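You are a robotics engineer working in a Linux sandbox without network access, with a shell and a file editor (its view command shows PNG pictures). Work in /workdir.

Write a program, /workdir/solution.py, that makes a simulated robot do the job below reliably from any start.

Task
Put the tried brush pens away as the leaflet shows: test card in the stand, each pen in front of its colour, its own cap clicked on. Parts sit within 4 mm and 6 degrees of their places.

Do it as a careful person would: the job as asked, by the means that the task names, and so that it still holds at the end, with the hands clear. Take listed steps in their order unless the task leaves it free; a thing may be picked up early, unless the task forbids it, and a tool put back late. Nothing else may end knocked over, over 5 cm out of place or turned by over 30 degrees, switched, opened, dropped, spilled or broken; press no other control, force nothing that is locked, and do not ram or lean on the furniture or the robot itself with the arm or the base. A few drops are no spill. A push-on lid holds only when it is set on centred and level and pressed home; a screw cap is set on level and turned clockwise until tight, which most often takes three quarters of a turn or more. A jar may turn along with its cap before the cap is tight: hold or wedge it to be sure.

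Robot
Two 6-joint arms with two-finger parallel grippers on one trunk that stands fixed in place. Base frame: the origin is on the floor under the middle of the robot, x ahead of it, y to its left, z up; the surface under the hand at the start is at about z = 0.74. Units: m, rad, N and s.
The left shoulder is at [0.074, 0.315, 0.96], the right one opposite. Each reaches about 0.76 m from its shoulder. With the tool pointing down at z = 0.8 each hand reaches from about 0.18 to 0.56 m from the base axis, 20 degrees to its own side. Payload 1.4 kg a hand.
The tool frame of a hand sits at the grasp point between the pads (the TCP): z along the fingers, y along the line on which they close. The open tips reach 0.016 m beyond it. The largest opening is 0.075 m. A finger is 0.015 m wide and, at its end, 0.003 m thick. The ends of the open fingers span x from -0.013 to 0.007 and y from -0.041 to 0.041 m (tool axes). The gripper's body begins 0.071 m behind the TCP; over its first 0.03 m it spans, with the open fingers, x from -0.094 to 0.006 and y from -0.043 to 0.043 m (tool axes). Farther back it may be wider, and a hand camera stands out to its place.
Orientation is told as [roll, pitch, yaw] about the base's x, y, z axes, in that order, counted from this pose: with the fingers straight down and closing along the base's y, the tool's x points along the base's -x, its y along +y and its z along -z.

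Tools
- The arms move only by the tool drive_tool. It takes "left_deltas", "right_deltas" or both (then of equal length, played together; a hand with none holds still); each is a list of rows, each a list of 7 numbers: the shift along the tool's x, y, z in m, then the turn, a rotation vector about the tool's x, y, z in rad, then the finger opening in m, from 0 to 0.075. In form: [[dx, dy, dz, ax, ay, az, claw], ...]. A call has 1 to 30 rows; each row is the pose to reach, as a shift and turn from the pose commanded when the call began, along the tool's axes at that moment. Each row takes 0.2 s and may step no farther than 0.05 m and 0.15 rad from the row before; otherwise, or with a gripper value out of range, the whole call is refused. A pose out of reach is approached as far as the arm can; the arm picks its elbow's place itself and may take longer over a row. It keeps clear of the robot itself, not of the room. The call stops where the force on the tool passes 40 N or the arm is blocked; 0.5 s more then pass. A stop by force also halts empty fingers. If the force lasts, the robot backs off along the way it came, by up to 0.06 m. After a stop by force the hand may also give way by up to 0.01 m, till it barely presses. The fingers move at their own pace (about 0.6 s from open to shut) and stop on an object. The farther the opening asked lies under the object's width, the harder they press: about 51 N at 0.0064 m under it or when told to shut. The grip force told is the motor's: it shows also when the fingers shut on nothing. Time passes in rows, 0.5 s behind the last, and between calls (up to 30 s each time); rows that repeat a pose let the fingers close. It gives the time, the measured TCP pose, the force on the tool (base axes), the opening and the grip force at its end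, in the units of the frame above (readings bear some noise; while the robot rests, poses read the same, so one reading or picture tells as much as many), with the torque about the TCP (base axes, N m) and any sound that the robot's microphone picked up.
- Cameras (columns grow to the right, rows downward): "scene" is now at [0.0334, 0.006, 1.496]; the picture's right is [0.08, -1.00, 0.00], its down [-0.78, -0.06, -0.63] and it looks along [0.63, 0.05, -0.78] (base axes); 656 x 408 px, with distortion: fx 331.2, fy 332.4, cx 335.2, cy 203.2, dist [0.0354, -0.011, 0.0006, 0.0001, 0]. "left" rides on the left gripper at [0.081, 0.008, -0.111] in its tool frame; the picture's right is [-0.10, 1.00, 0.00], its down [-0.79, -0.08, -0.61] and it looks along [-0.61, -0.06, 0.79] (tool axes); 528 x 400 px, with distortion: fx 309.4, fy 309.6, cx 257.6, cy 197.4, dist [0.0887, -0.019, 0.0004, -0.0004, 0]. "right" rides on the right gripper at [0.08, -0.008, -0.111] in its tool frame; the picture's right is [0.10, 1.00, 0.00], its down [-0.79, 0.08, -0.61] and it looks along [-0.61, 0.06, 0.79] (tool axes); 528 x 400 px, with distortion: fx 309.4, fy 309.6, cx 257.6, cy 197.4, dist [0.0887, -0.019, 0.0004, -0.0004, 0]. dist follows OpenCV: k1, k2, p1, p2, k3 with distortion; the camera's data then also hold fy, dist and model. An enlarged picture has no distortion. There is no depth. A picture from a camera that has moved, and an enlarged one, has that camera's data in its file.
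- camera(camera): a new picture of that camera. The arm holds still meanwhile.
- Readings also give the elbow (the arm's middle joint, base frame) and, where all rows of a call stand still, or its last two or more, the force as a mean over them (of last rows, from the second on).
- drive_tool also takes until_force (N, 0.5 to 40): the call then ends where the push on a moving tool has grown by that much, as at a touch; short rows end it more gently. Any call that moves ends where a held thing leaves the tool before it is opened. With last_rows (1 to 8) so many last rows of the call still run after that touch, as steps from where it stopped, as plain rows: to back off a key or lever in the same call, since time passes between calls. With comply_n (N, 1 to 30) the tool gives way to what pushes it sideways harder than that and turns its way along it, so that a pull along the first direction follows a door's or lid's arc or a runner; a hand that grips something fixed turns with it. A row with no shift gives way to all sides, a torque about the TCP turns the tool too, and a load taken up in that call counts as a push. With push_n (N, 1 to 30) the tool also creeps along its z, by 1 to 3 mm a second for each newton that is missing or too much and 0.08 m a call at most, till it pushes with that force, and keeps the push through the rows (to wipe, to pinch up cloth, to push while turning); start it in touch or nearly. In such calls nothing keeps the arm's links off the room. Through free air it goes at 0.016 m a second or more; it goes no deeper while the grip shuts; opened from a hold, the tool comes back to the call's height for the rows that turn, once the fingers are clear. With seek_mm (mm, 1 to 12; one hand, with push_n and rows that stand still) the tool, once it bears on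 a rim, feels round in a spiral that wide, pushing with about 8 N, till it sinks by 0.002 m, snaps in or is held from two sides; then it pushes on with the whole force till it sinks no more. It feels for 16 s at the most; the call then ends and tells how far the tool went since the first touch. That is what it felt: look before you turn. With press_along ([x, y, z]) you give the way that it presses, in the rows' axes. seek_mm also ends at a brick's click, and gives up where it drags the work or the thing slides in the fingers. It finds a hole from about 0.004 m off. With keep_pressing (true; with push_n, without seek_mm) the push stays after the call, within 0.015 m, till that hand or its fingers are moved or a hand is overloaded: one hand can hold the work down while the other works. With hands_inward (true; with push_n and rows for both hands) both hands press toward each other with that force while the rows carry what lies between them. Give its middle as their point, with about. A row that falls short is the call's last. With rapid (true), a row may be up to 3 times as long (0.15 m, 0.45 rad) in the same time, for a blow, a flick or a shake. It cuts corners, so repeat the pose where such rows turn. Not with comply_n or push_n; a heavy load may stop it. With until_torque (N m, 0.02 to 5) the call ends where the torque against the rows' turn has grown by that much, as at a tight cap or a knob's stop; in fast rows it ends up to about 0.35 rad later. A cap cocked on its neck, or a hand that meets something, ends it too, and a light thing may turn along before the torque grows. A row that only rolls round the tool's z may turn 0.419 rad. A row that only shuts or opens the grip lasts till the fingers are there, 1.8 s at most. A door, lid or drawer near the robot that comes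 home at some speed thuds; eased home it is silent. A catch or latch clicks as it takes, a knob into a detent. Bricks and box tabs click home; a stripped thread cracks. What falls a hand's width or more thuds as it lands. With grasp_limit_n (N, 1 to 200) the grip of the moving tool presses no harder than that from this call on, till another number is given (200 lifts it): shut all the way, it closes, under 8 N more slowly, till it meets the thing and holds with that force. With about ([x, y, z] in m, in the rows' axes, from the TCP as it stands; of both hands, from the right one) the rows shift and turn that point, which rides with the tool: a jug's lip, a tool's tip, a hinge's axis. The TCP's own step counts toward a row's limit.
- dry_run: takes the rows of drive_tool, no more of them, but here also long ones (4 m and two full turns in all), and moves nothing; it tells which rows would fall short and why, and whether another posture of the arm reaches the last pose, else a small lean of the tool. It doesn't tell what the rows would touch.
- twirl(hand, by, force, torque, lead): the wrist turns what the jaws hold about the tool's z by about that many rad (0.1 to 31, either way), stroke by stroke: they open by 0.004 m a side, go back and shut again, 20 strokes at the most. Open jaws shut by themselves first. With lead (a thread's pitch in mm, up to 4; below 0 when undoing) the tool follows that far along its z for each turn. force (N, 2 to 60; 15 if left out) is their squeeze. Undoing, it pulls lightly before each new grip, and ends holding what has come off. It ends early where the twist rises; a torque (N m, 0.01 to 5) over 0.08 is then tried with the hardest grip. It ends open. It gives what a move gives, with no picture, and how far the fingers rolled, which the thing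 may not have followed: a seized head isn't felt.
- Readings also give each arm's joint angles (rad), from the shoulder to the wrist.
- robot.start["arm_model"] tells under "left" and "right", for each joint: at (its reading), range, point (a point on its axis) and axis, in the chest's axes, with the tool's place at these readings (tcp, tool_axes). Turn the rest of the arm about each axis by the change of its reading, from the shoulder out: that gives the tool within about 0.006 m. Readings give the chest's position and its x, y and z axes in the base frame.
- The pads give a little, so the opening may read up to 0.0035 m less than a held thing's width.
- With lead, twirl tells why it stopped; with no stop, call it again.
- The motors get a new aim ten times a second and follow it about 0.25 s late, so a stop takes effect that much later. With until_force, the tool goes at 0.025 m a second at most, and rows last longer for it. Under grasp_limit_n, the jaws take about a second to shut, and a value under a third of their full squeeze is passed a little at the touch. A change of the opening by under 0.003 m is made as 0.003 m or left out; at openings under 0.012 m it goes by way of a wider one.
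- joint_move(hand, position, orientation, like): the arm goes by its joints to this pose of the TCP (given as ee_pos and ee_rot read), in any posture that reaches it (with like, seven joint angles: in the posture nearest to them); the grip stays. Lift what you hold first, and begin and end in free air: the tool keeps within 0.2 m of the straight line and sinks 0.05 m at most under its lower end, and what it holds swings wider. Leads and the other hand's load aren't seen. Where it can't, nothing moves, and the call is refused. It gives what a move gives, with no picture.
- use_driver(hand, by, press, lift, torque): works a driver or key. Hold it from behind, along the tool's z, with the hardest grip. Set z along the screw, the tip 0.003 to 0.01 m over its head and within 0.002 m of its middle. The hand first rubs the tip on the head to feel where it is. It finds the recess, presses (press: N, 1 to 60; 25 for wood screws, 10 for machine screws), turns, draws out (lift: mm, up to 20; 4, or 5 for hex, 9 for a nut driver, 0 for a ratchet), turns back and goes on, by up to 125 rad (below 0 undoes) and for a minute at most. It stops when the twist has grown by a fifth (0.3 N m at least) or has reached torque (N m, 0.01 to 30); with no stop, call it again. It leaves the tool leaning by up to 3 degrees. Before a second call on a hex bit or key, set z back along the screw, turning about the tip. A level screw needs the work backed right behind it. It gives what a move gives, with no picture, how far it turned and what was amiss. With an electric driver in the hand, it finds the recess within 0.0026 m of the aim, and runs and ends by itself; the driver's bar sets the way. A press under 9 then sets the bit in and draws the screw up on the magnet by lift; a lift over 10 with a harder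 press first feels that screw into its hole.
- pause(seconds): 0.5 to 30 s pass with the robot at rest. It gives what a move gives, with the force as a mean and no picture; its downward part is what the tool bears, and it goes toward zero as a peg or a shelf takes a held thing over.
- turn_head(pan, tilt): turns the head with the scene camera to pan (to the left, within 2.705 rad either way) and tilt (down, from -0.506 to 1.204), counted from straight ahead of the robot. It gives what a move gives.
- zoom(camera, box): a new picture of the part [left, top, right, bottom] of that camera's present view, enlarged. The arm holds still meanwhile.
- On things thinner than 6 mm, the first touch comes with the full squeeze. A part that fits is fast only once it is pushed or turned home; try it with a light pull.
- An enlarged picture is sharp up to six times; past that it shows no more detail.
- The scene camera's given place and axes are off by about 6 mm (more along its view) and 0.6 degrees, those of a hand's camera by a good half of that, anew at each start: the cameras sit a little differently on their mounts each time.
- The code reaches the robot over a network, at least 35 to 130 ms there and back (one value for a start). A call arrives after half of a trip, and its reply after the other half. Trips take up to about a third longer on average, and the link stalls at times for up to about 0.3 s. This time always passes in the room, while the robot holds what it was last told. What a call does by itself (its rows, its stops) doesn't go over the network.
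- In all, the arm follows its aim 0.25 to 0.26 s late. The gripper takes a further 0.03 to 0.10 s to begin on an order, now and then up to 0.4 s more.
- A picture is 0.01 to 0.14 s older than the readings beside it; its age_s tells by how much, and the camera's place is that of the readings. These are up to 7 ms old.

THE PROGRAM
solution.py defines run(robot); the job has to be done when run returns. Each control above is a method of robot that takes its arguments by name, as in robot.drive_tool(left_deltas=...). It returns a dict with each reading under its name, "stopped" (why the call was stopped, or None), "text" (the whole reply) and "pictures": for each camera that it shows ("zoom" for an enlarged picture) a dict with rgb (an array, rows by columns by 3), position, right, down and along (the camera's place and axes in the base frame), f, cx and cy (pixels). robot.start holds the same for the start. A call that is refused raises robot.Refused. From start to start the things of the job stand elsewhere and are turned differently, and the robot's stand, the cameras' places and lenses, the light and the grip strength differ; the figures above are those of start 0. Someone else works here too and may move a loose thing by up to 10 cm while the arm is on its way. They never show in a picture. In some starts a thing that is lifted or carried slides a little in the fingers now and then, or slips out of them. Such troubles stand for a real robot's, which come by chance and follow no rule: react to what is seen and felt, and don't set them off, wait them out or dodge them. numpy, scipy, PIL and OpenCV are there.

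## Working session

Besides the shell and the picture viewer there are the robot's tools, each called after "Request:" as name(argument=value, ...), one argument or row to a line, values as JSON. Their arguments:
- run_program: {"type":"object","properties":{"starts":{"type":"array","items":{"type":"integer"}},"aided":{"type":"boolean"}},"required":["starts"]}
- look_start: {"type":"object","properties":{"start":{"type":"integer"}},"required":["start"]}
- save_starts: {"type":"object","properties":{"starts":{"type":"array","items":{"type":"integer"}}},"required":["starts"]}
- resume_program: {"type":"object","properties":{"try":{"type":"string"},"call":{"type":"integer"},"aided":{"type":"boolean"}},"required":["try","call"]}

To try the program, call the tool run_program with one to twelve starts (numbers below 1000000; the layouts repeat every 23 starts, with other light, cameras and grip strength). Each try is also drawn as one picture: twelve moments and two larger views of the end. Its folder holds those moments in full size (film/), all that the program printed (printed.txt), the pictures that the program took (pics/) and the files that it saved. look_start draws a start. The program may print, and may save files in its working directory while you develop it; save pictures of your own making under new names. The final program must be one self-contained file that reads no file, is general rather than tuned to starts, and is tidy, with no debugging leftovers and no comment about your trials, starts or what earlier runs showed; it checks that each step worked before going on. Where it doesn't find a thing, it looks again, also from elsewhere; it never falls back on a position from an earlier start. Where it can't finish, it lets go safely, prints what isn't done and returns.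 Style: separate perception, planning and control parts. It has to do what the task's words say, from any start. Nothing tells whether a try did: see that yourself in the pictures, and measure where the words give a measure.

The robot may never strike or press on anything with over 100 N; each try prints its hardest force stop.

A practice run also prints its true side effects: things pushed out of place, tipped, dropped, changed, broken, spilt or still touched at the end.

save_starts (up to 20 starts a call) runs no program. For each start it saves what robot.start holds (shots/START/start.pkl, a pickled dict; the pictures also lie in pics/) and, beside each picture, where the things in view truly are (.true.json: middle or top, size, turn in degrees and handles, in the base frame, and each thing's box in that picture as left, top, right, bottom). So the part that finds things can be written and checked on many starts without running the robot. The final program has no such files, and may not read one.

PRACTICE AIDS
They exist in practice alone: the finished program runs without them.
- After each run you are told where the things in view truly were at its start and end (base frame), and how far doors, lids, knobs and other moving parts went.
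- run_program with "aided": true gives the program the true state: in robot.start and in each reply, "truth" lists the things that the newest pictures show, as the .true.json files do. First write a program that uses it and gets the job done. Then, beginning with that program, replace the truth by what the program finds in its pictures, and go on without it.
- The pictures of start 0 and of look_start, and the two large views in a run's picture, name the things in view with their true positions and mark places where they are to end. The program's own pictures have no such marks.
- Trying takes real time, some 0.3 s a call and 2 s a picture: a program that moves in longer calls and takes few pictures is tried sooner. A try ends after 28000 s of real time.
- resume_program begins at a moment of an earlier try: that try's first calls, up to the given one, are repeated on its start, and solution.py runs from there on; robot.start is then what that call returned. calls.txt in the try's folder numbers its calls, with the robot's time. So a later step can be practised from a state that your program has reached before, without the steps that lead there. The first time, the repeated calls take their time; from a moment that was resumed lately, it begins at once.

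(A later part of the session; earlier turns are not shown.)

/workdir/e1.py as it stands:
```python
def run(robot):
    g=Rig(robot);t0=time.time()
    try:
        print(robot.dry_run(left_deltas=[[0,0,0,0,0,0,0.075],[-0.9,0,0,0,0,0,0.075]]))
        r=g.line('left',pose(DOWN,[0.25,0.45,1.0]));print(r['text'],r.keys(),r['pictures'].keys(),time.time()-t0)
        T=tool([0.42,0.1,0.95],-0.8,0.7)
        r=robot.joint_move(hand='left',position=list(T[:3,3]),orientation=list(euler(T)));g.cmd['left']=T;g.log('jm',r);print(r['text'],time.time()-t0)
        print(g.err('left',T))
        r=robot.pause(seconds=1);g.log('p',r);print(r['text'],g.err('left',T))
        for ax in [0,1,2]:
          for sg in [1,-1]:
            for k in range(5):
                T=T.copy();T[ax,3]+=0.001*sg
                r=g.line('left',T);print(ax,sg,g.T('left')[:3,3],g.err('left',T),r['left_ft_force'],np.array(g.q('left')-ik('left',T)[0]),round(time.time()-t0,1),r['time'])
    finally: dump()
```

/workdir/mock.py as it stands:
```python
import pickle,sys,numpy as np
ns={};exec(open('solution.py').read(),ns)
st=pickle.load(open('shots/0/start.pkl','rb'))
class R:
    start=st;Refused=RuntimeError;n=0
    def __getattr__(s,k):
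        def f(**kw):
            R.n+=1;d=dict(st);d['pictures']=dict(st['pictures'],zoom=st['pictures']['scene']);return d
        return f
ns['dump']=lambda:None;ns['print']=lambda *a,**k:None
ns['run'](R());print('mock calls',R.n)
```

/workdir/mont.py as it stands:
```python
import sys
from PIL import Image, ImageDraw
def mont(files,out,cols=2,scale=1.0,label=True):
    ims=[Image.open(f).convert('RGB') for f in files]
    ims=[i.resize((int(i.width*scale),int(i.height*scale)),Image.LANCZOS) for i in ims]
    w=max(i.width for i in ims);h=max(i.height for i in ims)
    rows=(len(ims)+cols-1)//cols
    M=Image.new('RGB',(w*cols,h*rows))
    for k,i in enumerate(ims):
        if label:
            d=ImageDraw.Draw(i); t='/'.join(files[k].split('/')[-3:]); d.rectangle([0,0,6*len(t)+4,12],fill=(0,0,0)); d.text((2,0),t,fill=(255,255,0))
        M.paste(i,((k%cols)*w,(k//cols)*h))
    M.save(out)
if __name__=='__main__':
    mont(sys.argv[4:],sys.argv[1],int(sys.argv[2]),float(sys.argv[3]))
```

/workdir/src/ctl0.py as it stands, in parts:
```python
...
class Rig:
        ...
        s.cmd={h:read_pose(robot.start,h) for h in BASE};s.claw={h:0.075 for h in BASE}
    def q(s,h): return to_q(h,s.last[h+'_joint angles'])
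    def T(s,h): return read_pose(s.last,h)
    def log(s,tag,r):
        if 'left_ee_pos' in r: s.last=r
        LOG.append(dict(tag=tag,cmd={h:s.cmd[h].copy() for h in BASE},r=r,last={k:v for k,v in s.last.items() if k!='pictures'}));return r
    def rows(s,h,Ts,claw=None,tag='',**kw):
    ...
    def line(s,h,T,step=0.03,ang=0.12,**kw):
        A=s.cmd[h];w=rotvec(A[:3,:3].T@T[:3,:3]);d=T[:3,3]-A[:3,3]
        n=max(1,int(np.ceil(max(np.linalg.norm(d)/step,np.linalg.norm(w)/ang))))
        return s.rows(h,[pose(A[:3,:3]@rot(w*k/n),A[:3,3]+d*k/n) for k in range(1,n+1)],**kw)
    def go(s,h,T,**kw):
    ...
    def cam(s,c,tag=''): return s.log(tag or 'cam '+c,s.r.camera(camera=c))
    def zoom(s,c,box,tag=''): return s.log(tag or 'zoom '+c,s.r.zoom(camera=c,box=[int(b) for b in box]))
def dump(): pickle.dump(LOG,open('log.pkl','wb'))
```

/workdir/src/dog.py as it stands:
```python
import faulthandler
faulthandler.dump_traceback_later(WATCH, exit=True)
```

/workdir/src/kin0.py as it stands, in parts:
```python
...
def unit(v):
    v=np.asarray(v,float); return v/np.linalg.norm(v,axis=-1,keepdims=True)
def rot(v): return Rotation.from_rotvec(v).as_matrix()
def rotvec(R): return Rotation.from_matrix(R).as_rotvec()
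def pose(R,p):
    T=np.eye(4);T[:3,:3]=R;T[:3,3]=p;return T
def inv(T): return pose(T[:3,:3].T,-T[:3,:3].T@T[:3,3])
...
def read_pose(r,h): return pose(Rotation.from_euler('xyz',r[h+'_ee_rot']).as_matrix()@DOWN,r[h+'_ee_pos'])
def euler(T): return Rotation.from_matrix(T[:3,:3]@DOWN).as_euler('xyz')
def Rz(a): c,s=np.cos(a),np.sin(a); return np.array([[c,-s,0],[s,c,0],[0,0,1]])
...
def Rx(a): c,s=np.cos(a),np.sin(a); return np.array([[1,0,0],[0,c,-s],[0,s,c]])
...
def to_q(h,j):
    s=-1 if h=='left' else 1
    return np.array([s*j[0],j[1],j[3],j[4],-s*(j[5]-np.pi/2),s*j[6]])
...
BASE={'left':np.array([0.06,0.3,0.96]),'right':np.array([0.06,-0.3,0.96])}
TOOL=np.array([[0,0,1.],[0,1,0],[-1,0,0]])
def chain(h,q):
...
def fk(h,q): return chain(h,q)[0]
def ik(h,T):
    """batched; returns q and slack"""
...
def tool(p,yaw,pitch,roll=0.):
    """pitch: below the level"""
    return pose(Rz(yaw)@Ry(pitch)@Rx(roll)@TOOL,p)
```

Request:
run_program(
  starts=[0],
)

```text
start 0: the program ran to its end; ended at 351 s after 242 calls; force stops 0; side effects: none; picture: runs/006_start0/film.png
truly, at the start (base frame, m): pen test card middle [0.577, -0.154, 0.808], turned -85.0 degrees; red brush pen middle [0.553, 0.522, 0.76], turned -92.0 degrees; orange brush pen middle [0.547, 0.363, 0.76], turned -92.0 degrees; yellow brush pen middle [0.55, 0.443, 0.76], turned -92.0 degrees; green brush pen middle [0.554, 0.562, 0.76], turned -92.0 degrees; blue brush pen middle [0.548, 0.403, 0.76], turned -92.0 degrees; purple brush pen middle [0.551, 0.482, 0.76], turned -92.0 degrees; red pen cap middle [0.358, -0.084, 0.77], turned -128.0 degrees; orange pen cap middle [0.424, -0.062, 0.755], turned 123.0 degrees; yellow pen cap middle [0.389, -0.045, 0.77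], turned -128.0 degrees; green pen cap middle [0.398, -0.115, 0.77], turned -128.0 degrees; blue pen cap middle [0.42, -0.005, 0.77], turned -128.0 degrees; purple pen cap middle [0.459, -0.036, 0.77], turned -128.0 degrees; notched pen rest middle [0.533, 0.463, 0.749], turned -92.0 degrees; wooden peg board middle [0.409, -0.06, 0.75], turned -128.0 degrees
truly, at the end (base frame, m): pen test card middle [0.577, -0.154, 0.808], turned -85.0 degrees; red brush pen middle [0.553, 0.522, 0.76], turned -92.0 degrees; orange brush pen middle [0.547, 0.363, 0.76], turned -92.0 degrees; yellow brush pen middle [0.55, 0.443, 0.76], turned -92.0 degrees; green brush pen middle [0.554, 0.562, 0.76], turned -92.0 degrees; blue brush pen middle [0.548, 0.403, 0.76], turned -92.0 degrees; purple brush pen middle [0.551, 0.482, 0.76], turned -92.0 degrees; red pen cap middle [0.358, -0.084, 0.77], turned -128.0 degrees; orange pen cap middle [0.424, -0.062, 0.755], turned 123.0 degrees; yellow pen cap middle [0.389, -0.045, 0.77], turned -128.0 degrees; green pen cap middle [0.398, -0.115, 0.77], turned -128.0 degrees; blue pen cap middle [0.42, -0.005, 0.77], turned -128.0 degrees; purple pen cap middle [0.459, -0.036, 0.77], turned -128.0 degrees; wooden peg board middle [0.409, -0.06, 0.75], turned -128.0 degrees; pink pen stand middle [0.55, 0.13, 0.76], turned -90.0 degrees; wooden card rest middle [0.575, -0.155, 0.751], turned -85.0 degrees
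 ] [ 3.031  -0.8187  0.4961 -0.4799 -0.9055 -0.053 ]
right 10 [0.215  0.168  2.189  0.     0.6718 0.255 ] [-0.6074 -0.6882 -2.6267 -0.6184  0.0882 -0.2699]
right 11 [ 0.805   0.101   2.021   0.12   -0.2672 -1.56  ] [ 0.7843  2.8469 -1.584   0.8889  0.1965  0.0967]
right 12 [0.199  0.29   1.159  1.206  0.5568 0.077 ] [ 2.4451 -0.3751 -1.7314 -0.8127 -0.7734 -0.0697]
right 13 [ 1.241   0.672   1.566   0.365  -1.0052 -0.977 ] [-0.7869  0.5766 -0.9727  0.4513  0.629   0.1001]
right 14 [ 0.946   0.237   1.977   0.024  -0.4542  0.105 ] [-0.0591 -2.2886 -2.1074 -1.1285 -0.0632 -0.0696]
right 15 [0.574  0.571  1.237  0.682  0.1068 0.747 ] [ 2.0965 -0.9594  1.9346 -0.3445 -0.8576  0.0032]
right 16 [ 0.347   0.649   0.972   0.988   0.3038 -0.632 ] [ 1.7628 -0.6356  1.5983  0.1631 -0.3443 -0.8162]
right 17 [ 0.77   -0.14    2.007   0.565  -0.2232 -0.323 ] [-1.3515 -0.6112 -2.6303 -0.5159  0.6135  0.562 ]
right 18 [0.028  0.515  1.358  0.899  0.9248 1.148 ] [ 0.7175 -0.7802 -1.0478 -0.8751 -1.1383  0.2411]
right 19 [ 0.091   0.115   2.197  -0.017   0.9108  1.529 ] [-1.5392  0.3114 -0.6219  0.0914  0.3203  0.4586]
right 20 [ 0.675  -0.12    2.197   0.278  -0.0662 -0.169 ] [ 0.3334  2.7769  1.2326  1.0592 -0.1138 -0.2864]
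right 21 [0.646  0.651  1.049  0.775  0.0228 0.998 ] [ 1.2742 -0.3227  1.9197 -0.2266 -1.1376  0.3657]
right 22 [ 1.038   0.483   1.646   0.323  -0.5882  1.564 ] [-2.4796  0.664  -4.573  -0.7069  0.9516  0.959 ]
right 23 [0.293  0.332  1.361  0.834  0.5218 0.93  ] [ 2.7526 -0.1523 -1.7478 -0.2259  0.0354 -0.8004]
right 24 [ 0.997   0.967   0.679   1.037  -0.5712  1.318 ] [-1.488   2.8051  2.7613  0.6542  0.189   0.7537]
right 25 [ 0.88   -0.478   2.484   0.185  -0.3962 -1.147 ] [-0.577  -1.14   -0.4259  0.0069  0.2676 -0.4593]
right 26 [0.223  0.436  1.107  1.15   0.6338 0.328 ] [ 2.2432 -1.1963 -0.2129 -0.7306 -0.9563  0.103 ]
right 27 [ 0.869   0.634   1.038   0.923  -0.3242  0.422 ] [-2.4333  0.1739  1.64    0.1569  0.3828  0.8546]
right 28 [0.286  0.168  1.689  0.616  0.5478 1.265 ] [-0.2163 -1.3048 -3.5073 -0.6526  0.1137 -0.1034]
right 29 [ 0.649   0.279   2.082  -0.129   0.0668  1.607 ] [-2.2599  0.6983 -0.1521 -0.1957  0.2069  0.7975]
right 30 [ 0.782  -0.319   2.363   0.208  -0.2672 -1.094 ] [0.2042 3.1322 1.0274 1.0721 0.0821 0.1617]
right 31 [0.225  0.208  1.801  0.382  0.6668 1.286 ] [ 0.877  -0.1012  0.1299 -0.593  -1.0309 -0.0424]
right 32 [ 0.735   0.656   1.319   0.464  -0.1902  1.098 ] [-0.643   3.2375  3.8898  1.2746 -0.1867  0.0612]
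```

```bash
cd /workdir; d=runs/$(ls runs | tail -1); echo $d; cut -c1-150 $d/printed.txt | awk 'NR%6==1'; ls $d/pics/*.png | wc -l; ls $d/pics/*.png | tail -20 | tr '\n' ' '; python3 mont.py /tmp/c.png 4 0.8 $(ls $d/pics/*.png | tail -20 | grep -v scene)
```

```text
runs/006_start0
left 1 [-0.283   0.164   1.484   1.056  -0.1728 -1.213 ] [-3.2936  1.5433 -0.8165  0.7044  0.1518 -0.6241]
left 7 [ 0.031  -0.023   2.215   0.264  -0.3748 -0.208 ] [ 1.4129  0.8814  0.6273 -0.0438 -0.3924  0.754 ]
left 13 [ 0.337   0.267   1.314   1.407  -0.5758  0.909 ] [0.5304 1.1122 0.1643 0.3116 0.2468 0.513 ]
left 19 [-0.323   0.15    1.559   0.857  -0.0068 -1.391 ] [ 1.1808 -2.102   1.5593 -0.7982 -0.425   0.2016]
left 25 [ 0.131   0.119   1.885   0.714  -0.6438  0.283 ] [ 1.1472  1.8065  0.2513  0.6816 -0.6407 -0.3515]
left 31 [-0.175  -0.199   1.639   1.079  -0.0628  0.658 ] [ 1.2561 -0.6291  0.7697  0.1387 -0.547  -0.6915]
right 5 [0.033  0.159  1.635  0.862  0.8008 0.316 ] [ 2.8945 -1.6514 -1.9314 -0.8545 -0.6237  0.1911]
right 11 [ 0.805   0.101   2.021   0.12   -0.2672 -1.56  ] [ 0.7843  2.8469 -1.584   0.8889  0.1965  0.0967]
right 17 [ 0.77   -0.14    2.007   0.565  -0.2232 -0.323 ] [-1.3515 -0.6112 -2.6303 -0.5159  0.6135  0.562 ]
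right 23 [0.293  0.332  1.361  0.834  0.5218 0.93  ] [ 2.7526 -0.1523 -1.7478 -0.2259  0.0354 -0.8004]
right 29 [ 0.649   0.279   2.082  -0.129   0.0668  1.607 ] [-2.2599  0.6983 -0.1521 -0.1957  0.2069  0.7975]
94
runs/006_start0/pics/250_right.png runs/006_start0/pics/251_left.png runs/006_start0/pics/252_scene.png runs/006_start0/pics/253_zoom.png runs/006_start0/pics/256_right.png runs/006_start0/pics/257_left.png runs/006_start0/pics/258_scene.png runs/006_start0/pics/259_zoom.png runs/006_start0/pics/262_right.png runs/006_start0/pics/263_left.png runs/006_start0/pics/264_scene.png runs/006_start0/pics/265_zoom.png runs/006_start0/pics/269_right.png runs/006_start0/pics/270_left.png runs/006_start0/pics/271_scene.png runs/006_start0/pics/272_zoom.png runs/006_start0/pics/275_right.png runs/006_start0/pics/276_left.png runs/006_start0/pics/277_scene.png runs/006_start0/pics/278_zoom.png 
```

View /tmp/c.png

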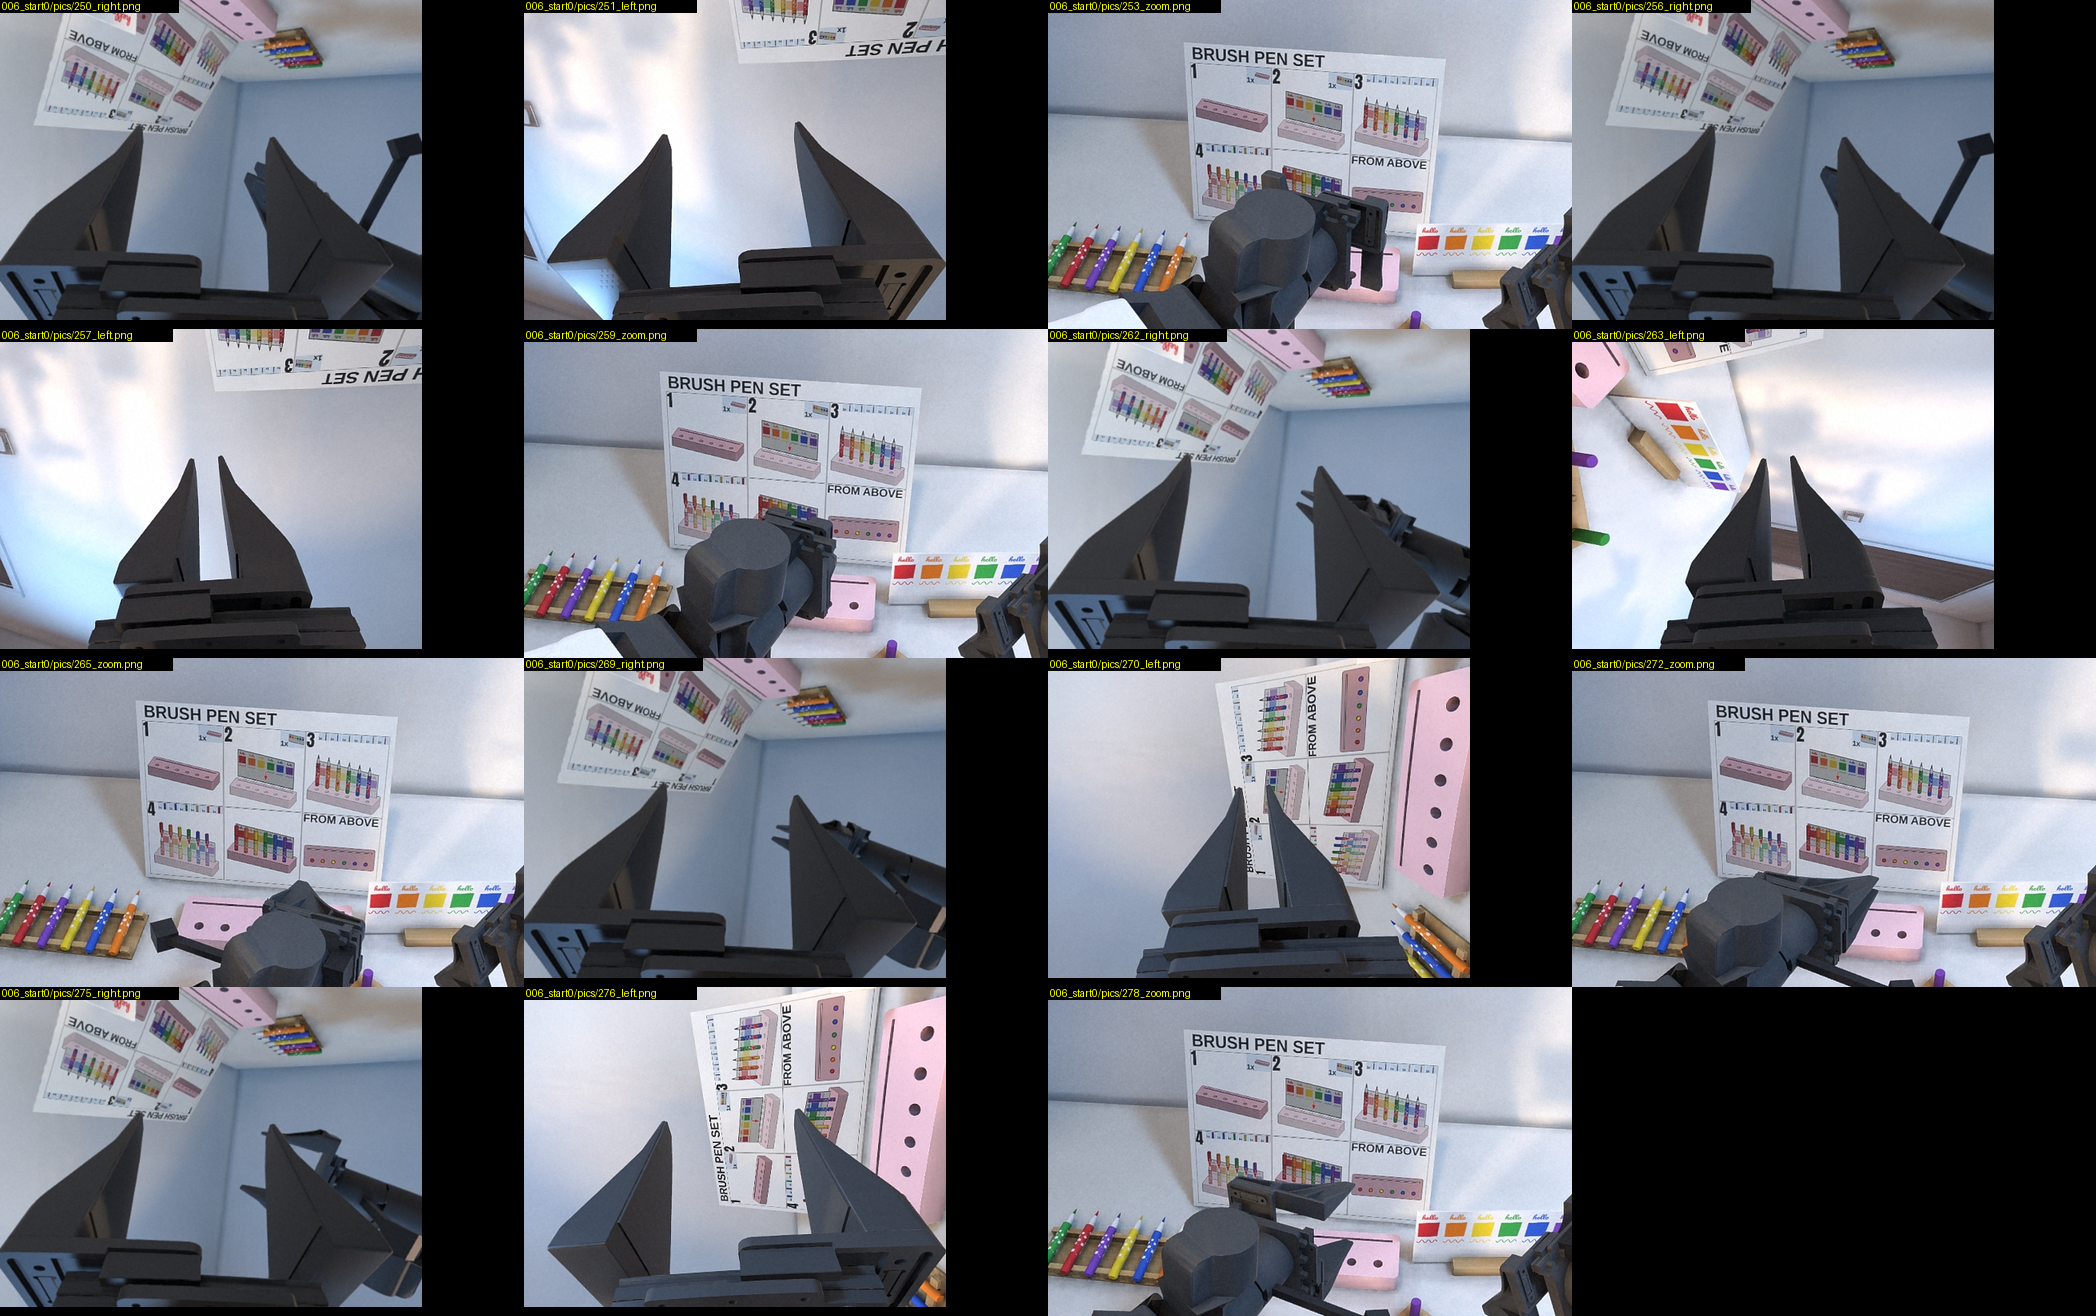

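```bash
cd /workdir; cat > sfm.py <<'E'
import sys;sys.path.insert(0,'src')
from kin0 import *
from scipy.optimize import least_squares
from scipy.sparse import lil_matrix
d=sys.argv[1]
L=pickle.load(open(d+'/log.pkl','rb'))
V=[]
for e in L:
    if e['tag'].startswith('cal'):
        h=e['tag'].split()[1];p=e['r']['pictures'][h]
        V.append(dict(h=h,p=p,q=to_q(h,e['last'][h+'_joint angles']),T=read_pose(e['last'],h),cmd=e['cmd'][h],C=pose(np.c_[p['right'],p['down'],p['along']],p['position'])))
sift=cv2.SIFT_create(3000,contrastThreshold=0.02)
for v in V:
    p=v['p'];g=cv2.cvtColor(p['rgb'],cv2.COLOR_RGB2GRAY);g2=cv2.resize(g,None,fx=2,fy=2,interpolation=cv2.INTER_CUBIC)
    m=(cv2.GaussianBlur(g2,(0,0),8)>70).astype('u1');m[600:]=0
    k,de=sift.detectAndCompute(g2,m);uv=(np.array([a.pt for a in k])-0.25+0.5)/2-0.5
    K=np.array([[p['f'],0,p['cx']],[0,p['fy'],p['cy']],[0,0,1]])
    v['xy']=cv2.undistortPoints(uv[:,None],K,p['dist'])[:,0];v['de']=np.sqrt(de/de.sum(1,keepdims=True))
    u,s_,vt=np.linalg.svd(v['C'][:3,:3]);v['C'][:3,:3]=u@vt
par={}
def find(a):
    while par.setdefault(a,a)!=a: par[a]=par[par[a]];a=par[a]
    return a
bf=cv2.BFMatcher()
for i in range(len(V)):
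    for j in range(i):
        m=[a for a,b in bf.knnMatch(V[i]['de'],V[j]['de'],2) if a.distance<0.65*b.distance]
        if len(m)<20: continue
        a=V[i]['xy'][[x.queryIdx for x in m]];b=V[j]['xy'][[x.trainIdx for x in m]]
        E,inl=cv2.findEssentialMat(a,b,np.eye(3),cv2.RANSAC,0.999,0.8/309)
        if inl is None or inl.sum()<18: continue
        for x,o in zip(m,inl[:,0]):
            if o: par[find((i,x.queryIdx))]=find((j,x.trainIdx))
tr={}
for a in list(par): tr.setdefault(find(a),[]).append(a)
tr=[t for t in tr.values() if len(t)>=5 and len({a[0] for a in t})==len(t)]
print(len(tr),'tracks')
def tri(t,Cs):
    A=np.zeros((3,3));b=np.zeros(3)
    for i,k in t:
        dd=unit(Cs[i][:3,:3]@np.r_[V[i]['xy'][k],1]);M=np.eye(3)-np.outer(dd,dd);A+=M;b+=M@Cs[i][:3,3]
    return np.linalg.solve(A,b)
Cs=np.array([v['C'] for v in V]);X=np.array([tri(t,Cs) for t in tr])
ok=(X[:,0]>0.4)&(X[:,0]<0.9)&(X[:,2]>0.7)&(X[:,2]<1.1);tr=[t for t,o in zip(tr,ok) if o];X=X[ok]
ci=np.array([a[0] for t in tr for a in t]);pi=np.array([n for n,t in enumerate(tr) for a in t]);ob=np.array([V[a[0]]['xy'][a[1]] for t in tr for a in t])
nc=len(V);C0=Cs.copy()
def skew(v):
    S=np.zeros(v.shape[:-1]+(3,3));S[...,0,1]=-v[...,2];S[...,0,2]=v[...,1];S[...,1,0]=v[...,2];S[...,1,2]=-v[...,0];S[...,2,0]=-v[...,1];S[...,2,1]=v[...,0];return S
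import scipy.sparse as sp, scipy.sparse.linalg as spl
for it in range(40):
    R=Cs[ci,:3,:3];dv=X[pi]-Cs[ci,:3,3];P=np.einsum('nji,nj->ni',R,dv);r=(P[:,:2]/P[:,2:]-ob)*309
    e=np.linalg.norm(r,axis=1);c=max(0.5,20*0.8**it);w=1/np.sqrt(1+(e/c)**2)**2/0.3
    Jp=np.zeros((len(P),2,3));Jp[:,0,0]=Jp[:,1,1]=309/P[:,2];Jp[:,:,2]=-309*P[:,:2]/P[:,2:]**2
    JX=Jp@R.transpose(0,2,1);Jc=np.concatenate([-JX,JX@skew(dv)],2)
    rows=np.repeat(np.arange(2*len(P)),9);cols=np.concatenate([ci[:,None]*6+np.arange(6),6*nc+pi[:,None]*3+np.arange(3)],1);cols=np.repeat(cols,2,0).ravel()
    J=sp.csr_matrix(((np.concatenate([Jc,JX],2)*w[:,None,None]).ravel(),(rows,cols)),shape=(2*len(P),6*nc+3*len(X)))
    pr=np.array([np.r_[C[:3,3]-D[:3,3],rotvec(C[:3,:3]@D[:3,:3].T)] for C,D in zip(Cs,C0)]).ravel();pw=np.tile([1/0.01**2]*3+[1/0.08**2]*3,nc)
    H=J.T@J+sp.diags(np.r_[pw,np.full(3*len(X),10.)]);gq=J.T@(r*w[:,None]).ravel();gq[:6*nc]+=pw*pr
    dx=-spl.spsolve(H.tocsc(),gq)
    for i in range(nc): Cs[i,:3,3]+=dx[6*i:6*i+3];Cs[i,:3,:3]=rot(dx[6*i+3:6*i+6])@Cs[i,:3,:3]
    X+=dx[6*nc:].reshape(-1,3)
print('median px',np.median(e))
out=[]
for i,v in enumerate(V):
    n=((ci==i)&(e<1)).sum();mount=inv(v['T'])@C0[i];Tt=Cs[i]@inv(mount)
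    if i%4==0: print(v['h'],n,v['q'].round(2),'tcp err mm',((Tt[:3,3]-v['T'][:3,3])*1e3).round(1),'rot tool deg',np.degrees(rotvec(v['T'][:3,:3].T@Tt[:3,:3])).round(1))
    out.append(dict(h=v['h'],q=v['q'],T=v['T'],cmd=v['cmd'],C=Cs[i],C0=C0[i],n=n,p=v['p']))
pickle.dump((out,X),open(d+'/sfm.pkl','wb'))
E
time timeout 500 python3 sfm.py runs/006_start0
```

```text
1294 tracks
median px 0.20159210247962883
left 214 [-0.28  0.16  1.48  1.06 -0.17 -1.21] tcp err mm [ 4.8 -4.2 10. ] rot tool deg [ 2. -0. -2.]
left 284 [-0.42 -0.02  1.84  0.74  0.21  0.76] tcp err mm [ 1.1 -6.3  5.8] rot tool deg [-0.8 -2.9 -2.6]
left 143 [-0.03  0.66  1.22  0.82 -0.55  0.79] tcp err mm [2.1 0.  5.6] rot tool deg [-1.  -1.7 -1.3]
left 193 [ 0.34  0.27  1.31  1.41 -0.58  0.91] tcp err mm [7.4 4.3 8.4] rot tool deg [-1.8 -1.8 -1. ]
left 266 [-0.64 -0.01  1.79  0.83  0.53  1.  ] tcp err mm [-1.8 -5.6  2. ] rot tool deg [-1.3 -2.8 -3.8]
left 242 [ 0.    0.33  1.75  0.44 -0.48 -0.4 ] tcp err mm [ 2.2 -0.3 10.2] rot tool deg [ 1.2 -1.2 -1. ]
left 235 [ 0.13  0.12  1.88  0.71 -0.64  0.28] tcp err mm [ 3.7  0.8 10.2] rot tool deg [-0.1 -1.8 -0.6]
left 192 [-0.79  1.03  0.65  1.34  0.84 -0.73] tcp err mm [ -2.3 -10.   -8.9] rot tool deg [ 2.1 -0.1 -4. ]
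right 320 [ 0.73  0.15  1.79  0.49 -0.17  0.08] tcp err mm [ 0.5 -2.3 -5.4] rot tool deg [ 1.2  1.9 -0.3]
right 252 [0.03 0.16 1.64 0.86 0.8  0.32] tcp err mm [-1.2 -0.7 -9.5] rot tool deg [1.5 0.5 1.1]
right 261 [ 0.21  0.36  1.22  1.05  0.55 -0.48] tcp err mm [ 0.3 -5.1 -9.8] rot tool deg [0.7 1.9 0.8]
right 178 [ 1.24  0.67  1.57  0.36 -1.01 -0.98] tcp err mm [2.9 0.  2.1] rot tool deg [-0.6  2.2 -1.4]
right 260 [ 0.77 -0.14  2.01  0.56 -0.22 -0.32] tcp err mm [ 1.1 -4.2 -3.7] rot tool deg [ 0.6  2.3 -0.3]
right 251 [0.65 0.65 1.05 0.78 0.02 1.  ] tcp err mm [ 1.7 -1.  -9. ] rot tool deg [ 2.  -0.  -0.1]
right 323 [ 0.88 -0.48  2.48  0.18 -0.4  -1.15] tcp err mm [ 0.7 -2.6 -0.7] rot tool deg [-0.9  2.4 -0.5]
right 275 [ 0.65  0.28  2.08 -0.13  0.07  1.61] tcp err mm [ 2.7  1.9 -8. ] rot tool deg [ 1.3 -1.3  0.1]
real	3m6.572s
user	3m17.859s
sys	0m4.894s
```

```bash
cd /workdir; cat > fitm.py <<'E'
import sys;sys.path.insert(0,'src')
from kin0 import *
from scipy.optimize import least_squares
V,X=pickle.load(open(sys.argv[1]+'/sfm.pkl','rb'));V=[v for v in V if v['n']>60]
MOUNT={}
for h in BASE:
    M=np.array([inv(v['T'])@v['C0'] for v in V if v['h']==h]).mean(0);u,s,vt=np.linalg.svd(M[:3,:3]);M[:3,:3]=u@vt;MOUNT[h]=M;print(h,M[:3].round(5).tolist())
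def grav(h,q):
    T,P,A=chain(h,q)
    ms=[(1.47,(P[1]+P[2])/2,1),(0.98,(P[2]+P[3])/2,2),(0.47,(P[3]+P[4])/2,3),(0.4,P[4],4),(0.7,T[:3,3]-0.09*T[:3,2]-0.035*T[:3,0],5)]
    return np.array([sum(np.cross(c-P[j],[0,0,-9.81*m])@A[j] for m,c,k in ms if k>=j) for j in range(6)])
for v in V: v['g']=grav(v['h'],v['q']);v['lag']=ik(v['h'],v['cmd'])[0]-v['q']
def se(x): return pose(rot(x[3:]),x[:3])
groups={'off':(6,0.03),'comp':(6,0.01),'mount':(6,0.004),'base':(6,0.005),'back':(6,0.01),'gain':(6,0.01),'lag':(6,0.5),'sin':(6,0.01),'cos':(6,0.01),'tool':(6,0.03)}
def run(names):
    idx={};n=7
    for h in BASE:
        for k in names: idx[h,k]=slice(n,n+6);n+=6
    def res(x,raw=False):
        out=[];G=se(x[:6])
        for v in V:
            h=v['h'];g=lambda k:x[idx[h,k]] if k in names else np.zeros(6)
            q=v['q']+g('off')+g('comp')*v['g']+g('back')*np.tanh(v['g']/0.05)+g('gain')*v['q']+g('lag')*v['lag']+g('sin')*np.sin(v['q'])+g('cos')*np.cos(v['q'])
            B=pose(np.eye(3),BASE[h]);C=B@se(g('base'))@inv(B)@fk(h,q)@se(g('tool'))@MOUNT[h]@se(g('mount'))
            O=v['C'].copy();O[:3,3]=(O[:3,3]-[.5,.1,.9])*(1+x[6]);O=G@O;O[:3,3]+=[.5,.1,.9]
            out.append(np.r_[(C[:3,3]-O[:3,3])*1e3,rotvec(C[:3,:3]@O[:3,:3].T)*300])
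        if raw: return np.array(out)
        return np.r_[np.ravel(out),np.concatenate([x[idx[h,k]]/groups[k][1]*0.7 for h in BASE for k in names])]
    x=least_squares(res,np.zeros(n),max_nfev=6).x;r=res(x,True)
    print(names,'rms mm',r[:,:3].std(0).round(2),'deg',np.degrees(r[:,3:].std(0)/300).round(2))
    return x,idx,r
for names in [['off','mount'],['off','mount','comp'],['tool','mount'],['off','mount','tool'],['off','mount','comp','base'],['off','mount','comp','tool'],['off','mount','comp','back'],['off','mount','comp','gain'],['off','mount','comp','lag']]:
    x,idx,r=run(names)
    if len(names)>=3:
        for k,s in idx.items(): print('     ',k,(x[s]*1e3).round(1))
E
time timeout 550 python3 fitm.py runs/006_start0
```

```text
left [[-0.09801, -0.78671, -0.6095, 0.08058], [0.99519, -0.07722, -0.06035, 0.00741], [0.00041, -0.61248, 0.79049, -0.11037]]
right [[0.09723, -0.78703, -0.6092, 0.08052], [0.99526, 0.07732, 0.05896, -0.00799], [0.0007, -0.61204, 0.79082, -0.11046]]
['off', 'mount'] rms mm [0.76 0.71 0.75] deg [0.11 0.13 0.17]
['off', 'mount', 'comp'] rms mm [0.58 0.61 0.54] deg [0.08 0.08 0.14]
      ('left', 'off') [-16.1  -8.2  11.1 -67.  -25.4 -55.1]
      ('left', 'mount') [-1.   0.4 -0.8  0.4  5.4  3.1]
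      ('left', 'comp') [ 0.   1.3 -0.4  7.8 19.9 13.3]
      ('right', 'off') [-15.7  11.9  -7.3  12.4 -31.2 -17.5]
      ('right', 'mount') [-0.1 -0.9 -1.4  6.4  3.7  2.5]
      ('right', 'comp') [-0.   0.5  0.2  8.2 14.   6.8]
['tool', 'mount'] rms mm [2.68 2.45 5.02] deg [0.85 0.97 0.55]
['off', 'mount', 'tool'] rms mm [0.75 0.71 0.75] deg [0.11 0.13 0.17]
      ('left', 'off') [-15.9   2.9   4.8 -65.4 -24.6 -26.6]
      ('left', 'mount') [-0.   0.   0.  -0.   0.4 -0.3]
      ('left', 'tool') [ -0.5  -1.6   0.6  -7.   -1.3 -26.5]
      ('right', 'off') [-17.7  15.6  -7.9  17.1 -33.2 -10.6]
      ('right', 'mount') [ 0.  -0.   0.   0.1  0.2 -0.1]
      ('right', 'tool') [  1.4   0.    1.8  -2.9   5.  -10.6]
['off', 'mount', 'comp', 'base'] rms mm [0.59 0.6  0.54] deg [0.08 0.08 0.14]
      ('left', 'off') [-11.5  -8.9  11.8 -66.  -25.6 -54.7]
      ('left', 'mount') [-0.9  0.6 -1.   0.3  5.4  3.1]
      ('left', 'comp') [-0.   1.3 -0.6  7.9 19.5 13.3]
      ('left', 'base') [-1.1 -0.4 -0.3 -0.1  0.  -0.3]
      ('right', 'off') [-12.2  11.2  -6.1  11.6 -31.  -18.1]
      ('right', 'mount') [-0.1 -0.7 -1.6  6.4  3.6  2.4]
      ('right', 'comp') [-0.   0.6  0.3  7.9 14.   7.7]
      ('right', 'base') [ 1.1  0.4  0.3  0.2 -0.  -0.3]
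['off', 'mount', 'comp', 'tool'] rms mm [0.58 0.61 0.54] deg [0.08 0.08 0.14]
      ('left', 'off') [-16.1  -8.1  11.  -66.9 -25.4 -27.8]
      ('left', 'mount') [-0.   0.  -0.   0.   0.4 -0.3]
      ('left', 'comp') [-0.   1.3 -0.4  7.8 20.  13.4]
      ('left', 'tool') [  0.2  -1.4  -0.9  -6.2  -0.1 -27.7]
      ('right', 'off') [-15.7  11.8  -7.2  12.3 -31.2  -8.8]
      ('right', 'mount') [-0.  -0.  -0.   0.1  0.2 -0.1]
      ('right', 'comp') [ 0.   0.6  0.2  8.2 14.3  6.6]
      ('right', 'tool') [ 2.2 -0.2 -0.1 -3.7  6.9 -8.8]
['off', 'mount', 'comp', 'back'] rms mm [0.57 0.61 0.55] deg [0.08 0.08 0.13]
      ('left', 'off') [-15.9  -6.8  11.5 -60.2 -26.  -55. ]
      ('left', 'mount') [-1.   0.3 -0.7  0.3  5.6  3.2]
      ('left', 'comp') [-0.   1.3 -0.6  7.7  9.6  0. ]
      ('left', 'back') [ 0.  -0.8  1.3 -6.8  2.9  2.4]
      ('right', 'off') [-15.7  11.5  -5.5  10.9 -31.  -17.3]
      ('right', 'mount') [-0.1 -0.9 -1.3  6.5  3.6  2.4]
      ('right', 'comp') [0.  0.5 0.  8.2 8.2 0.2]
      ('right', 'back') [-0.   1.3 -0.6  1.2  1.9  1.2]
['off', 'mount', 'comp', 'gain'] rms mm [0.58 0.6  0.53] deg [0.08 0.08 0.13]
      ('left', 'off') [-16.3   0.5   2.  -62.  -25.5 -54.9]
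      ('left', 'mount') [-1.   0.5 -0.9 -0.1  5.4  3.1]
      ('left', 'comp') [ 0.  -0.1  1.5  4.2  5.2  3.1]
      ('left', 'gain') [-1.2  8.9 -1.3 -3.2 -7.5 -1.2]
      ('right', 'off') [-16.    8.  -10.3  19.  -31.2 -16.9]
      ('right', 'mount') [-0.2 -1.1 -1.1  6.6  3.7  2.5]
      ('right', 'comp') [ 0.   1.2  0.5  3.9 -0.5 -2.4]
      ('right', 'gain') [ 0.9 -4.5  0.2 -3.  -6.1 -1.3]
['off', 'mount', 'comp', 'lag'] rms mm [0.55 0.61 0.51] deg [0.07 0.08 0.13]
      ('left', 'off') [-15.8  -8.1   8.9 -67.8 -25.8 -55.3]
      ('left', 'mount') [-1.   0.4 -0.9  0.4  5.3  3.1]
      ('left', 'comp') [-0.   1.4  0.   7.9 19.5  6. ]
      ('left', 'lag') [-190.4 -198.4  -22.6   10.4   -2.9 -139.5]
      ('right', 'off') [-15.7  10.9 -11.2  14.1 -31.5 -17.5]
      ('right', 'mount') [-0.1 -0.9 -1.4  6.4  3.8  2.6]
      ('right', 'comp') [-0.   0.7  0.8  7.3 12.9  1.8]
      ('right', 'lag') [-116.4 -126.6  -48.2  -74.8  -44.5  -96.3]
real	0m26.272s
user	0m27.137s
sys	0m0.246s
```

```bash
cd /workdir
cat > src/cal0.py <<'E'
def grav(h,q):
    T,P,A=chain(h,q)
    ms=[(1.47,(P[1]+P[2])/2,1),(0.98,(P[2]+P[3])/2,2),(0.47,(P[3]+P[4])/2,3),(0.4,P[4],4),(0.7,T[:3,3]-0.09*T[:3,2]-0.035*T[:3,0],5)]
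    return np.array([sum(np.cross(c-P[j],[0,0,-9.81*m])@A[j] for m,c,k in ms if k>=j) for j in range(6)])
OFF0={'left':np.array([-16.1,-8.2,11.1,-67.,-25.4,-55.1])/1e3,'right':np.array([-15.7,11.9,-7.3,12.4,-31.2,-17.5])/1e3}
COMP0={'left':np.array([0,1.3,-0.4,7.8,19.9,13.3])/1e3,'right':np.array([0,.5,.2,8.2,14,6.8])/1e3}
def true_q(h,q): return q+OFF0[h]+COMP0[h]*grav(h,q)
def to_cmd(h,T):
    q=ik(h,T)[0];return fk(h,q-OFF0[h]-COMP0[h]*grav(h,q))
E
cat > e3.py <<'E'
def run(robot):
    g=Rig(robot)
    def truth(r):
        for t in r.get('truth') or []:
            if not any(c in t['name'] for c in ('brush','pen cap')): print('   ',t)
    try:
        PARK={h:tool([0.2,0.52*s,1.0],0.9*s,np.pi/2) for h,s in (('left',1),('right',-1))}
        for h in BASE: g.go(h,PARK[h])
        truth(g.zoom('scene',[230,80,480,260]))
        for cl in (0.075,0.014):
            for roll in np.linspace(-1.95,1.95,8):
                R=Rz(-1.5)@Rx(roll)@TOOL
                g.go('left',pose(R,np.array([0.30,-0.04,1.12])+0.044*R[:,0]),claw=cl);g.log('pause',robot.pause(seconds=1.0))
                g.zoom('scene',[100,100,460,330],'hull')
        g.go('left',PARK['left'],claw=0.0)
        for h,p,yaw in (('right',[0.53,-0.195,0.765],0.2),('left',[0.48,0.24,0.772],-0.2)):
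            T=tool(p,yaw,0.9);U=T.copy();U[2,3]+=0.12
            g.go(h,to_cmd(h,U),claw=0.0);g.line(h,to_cmd(h,T));g.log('pause',robot.pause(seconds=1.0));g.cam(h)
            E_=T.copy();E_[0,3]+=0.04
            r=g.line(h,to_cmd(h,E_),step=0.004,until_force=12);print(h,r['stopped'],r[h+'_ft_force'],fk(h,true_q(h,g.q(h)))[:3,3]);g.cam(h)
            robot.joint_move(hand=h,position=list(T[:3,3]+[-0.02,0,0.03]),orientation=list(euler(T)));g.cmd[h]=pose(T[:3,:3],T[:3,3]+[-0.02,0,0.03])
            g.line(h,to_cmd(h,U));g.go(h,PARK[h])
        truth(g.zoom('scene',[230,80,480,260]))
    finally: dump()
E
(sed 's/WATCH/400/' src/dog.py; cat src/kin0.py src/ctl0.py src/cal0.py e3.py) > solution.py; timeout 120 python3 mock.py
```

```text
mock calls 73
```

Request:
run_program(
  starts=[0],
  aided=true,
)

```text
start 0: the program ran to its end; ended at 105 s after 73 calls; force stops 0; side effects: none; picture: runs/007_start0/film.png
truly, at the start (base frame, m): pen test card middle [0.577, -0.154, 0.808], turned -85.0 degrees; red brush pen middle [0.553, 0.522, 0.76], turned -92.0 degrees; orange brush pen middle [0.547, 0.363, 0.76], turned -92.0 degrees; yellow brush pen middle [0.55, 0.443, 0.76], turned -92.0 degrees; green brush pen middle [0.554, 0.562, 0.76], turned -92.0 degrees; blue brush pen middle [0.548, 0.403, 0.76], turned -92.0 degrees; purple brush pen middle [0.551, 0.482, 0.76], turned -92.0 degrees; red pen cap middle [0.358, -0.084, 0.77], turned -128.0 degrees; orange pen cap middle [0.424, -0.062, 0.755], turned 123.0 degrees; yellow pen cap middle [0.389, -0.045, 0.77], turned -128.0 degrees; green pen cap middle [0.398, -0.115, 0.77], turned -128.0 degrees; blue pen cap middle [0.42, -0.005, 0.77], turned -128.0 degrees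; purple pen cap middle [0.459, -0.036, 0.77], turned -128.0 degrees; notched pen rest middle [0.533, 0.463, 0.749], turned -92.0 degrees; wooden peg board middle [0.409, -0.06, 0.75], turned -128.0 degrees
truly, at the end (base frame, m): pen test card middle [0.603, -0.149, 0.808], turned -74.0 degrees; red brush pen middle [0.553, 0.522, 0.76], turned -92.0 degrees; orange brush pen middle [0.547, 0.363, 0.76], turned -92.0 degrees; yellow brush pen middle [0.55, 0.443, 0.76], turned -92.0 degrees; green brush pen middle [0.554, 0.562, 0.76], turned -92.0 degrees; blue brush pen middle [0.548, 0.403, 0.76], turned -92.0 degrees; purple brush pen middle [0.551, 0.482, 0.76], turned -92.0 degrees; red pen cap middle [0.358, -0.084, 0.77], turned -128.0 degrees; orange pen cap middle [0.424, -0.062, 0.755], turned 123.0 degrees; yellow pen cap middle [0.389, -0.045, 0.77], turned -128.0 degrees; green pen cap middle [0.398, -0.115, 0.77], turned -128.0 degrees; blue pen cap middle [0.42, -0.005, 0.77], turned -128.0 degrees; purple pen cap middle [0.459, -0.036, 0.77], turned -128.0 degrees; notched pen rest middle [0.533, 0.463, 0.749], turned -92.0 degrees
    {'name': 'pen test card', 'centre': [0.577, -0.154, 0.808], 'size': [0.25, 0.003, 0.124], 'yaw': -85.0, 'tilt': 2, 'foot_top_z': [0.746, 0.87]}
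    {'name': 'notched pen rest', 'centre': [0.533, 0.463, 0.749], 'size': [0.25, 0.09, 0.019], 'yaw': -92.0, 'tilt': 0, 'foot_top_z': [0.74, 0.759]}
right None [-4.1, -0.4, 4.3] [ 0.5737 -0.1934  0.7702]
STOP time: 99.8
left_ee_pos: [0.4919, 0.2548, 0.7626]
left_ee_rot: [0.042, -0.552, -0.241]
left_ft_force: [1.5, 0.3, -0.5]
left_torque: [0.0, 0.04, 0.01]
left_width: 0.0
left_finger_force: 39.3
left_joint angles: [0.105, 0.62, 0.0, 2.014, -0.044, 1.541, -0.115]
left_elbow: [0.232, 0.2819, 1.1752]
right_ee_pos: [0.2001, -0.521, 0.999]
right_ee_rot: [-0.007, -0.002, -0.911]
right_ft_force: [-0.5, 0.5, -0.2]
right_torque: [-0.02, 0.02, -0.01]
right_width: 0.0
right_finger_force: 34.1
right_joint angles: [-0.988, 0.126, 0.0, 1.616, 1.396, 1.578, -0.079]
right_elbow: [0.0891, -0.344, 1.222]
left joints allow a turn about the tool's z of: [1.92, -2.269]
chest position: [-0.0001, -0.0, 0.96]
chest axes: [[1.0, 0.0, 0.0], [0.0, 1.0, 0.0], [0.0, 0.0, 1.0]]
head pan, tilt: [0.077, 0.894]
stopped in row 11 (left hand): the force on the tool changed by as much as was asked; the commanded pose now lies on the row's line, as far along as the tool got
left stopped in row 11 (left hand): the force on the tool changed by as much as was asked; the commanded pose now lies on the row's line, as far along as the tool got [1.5, 0.3, -0.5] [0.4986 0.2401 0.7641]
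    {'name': 'pen test card', 'centre': [0.603, -0.149, 0.808], 'size': [0.25, 0.003, 0.124], 'yaw': -74.0, 'tilt': 4, 'foot_top_z': [0.746, 0.87]}
    {'name': 'notched pen rest', 'centre': [0.533, 0.463, 0.749], 'size': [0.25, 0.09, 0.019], 'yaw': -92.0, 'tilt': 0, 'foot_top_z': [0.74, 0.759]}
```

```bash
cd /workdir; d=runs/007_start0; ls $d/pics/*.png | tr '\n' ' '; python3 mont.py /tmp/c.png 3 0.85 $(ls $d/pics/*zoom.png | sed -n '1p;18p;3p;5p;7p;13p') $(ls $d/pics/*{right,left}.png | grep -v /000 | sed -n '1p;3p;4p')
```

```text
runs/007_start0/pics/000_left.png runs/007_start0/pics/000_right.png runs/007_start0/pics/000_scene.png runs/007_start0/pics/003_zoom.png runs/007_start0/pics/007_zoom.png runs/007_start0/pics/010_zoom.png runs/007_start0/pics/014_zoom.png runs/007_start0/pics/018_zoom.png runs/007_start0/pics/021_zoom.png runs/007_start0/pics/025_zoom.png runs/007_start0/pics/028_zoom.png runs/007_start0/pics/032_zoom.png runs/007_start0/pics/037_zoom.png runs/007_start0/pics/041_zoom.png runs/007_start0/pics/044_zoom.png runs/007_start0/pics/048_zoom.png runs/007_start0/pics/051_zoom.png runs/007_start0/pics/055_zoom.png runs/007_start0/pics/059_zoom.png runs/007_start0/pics/062_zoom.png runs/007_start0/pics/070_right.png runs/007_start0/pics/073_right.png runs/007_start0/pics/082_left.png runs/007_start0/pics/084_left.png runs/007_start0/pics/089_zoom.png 
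```

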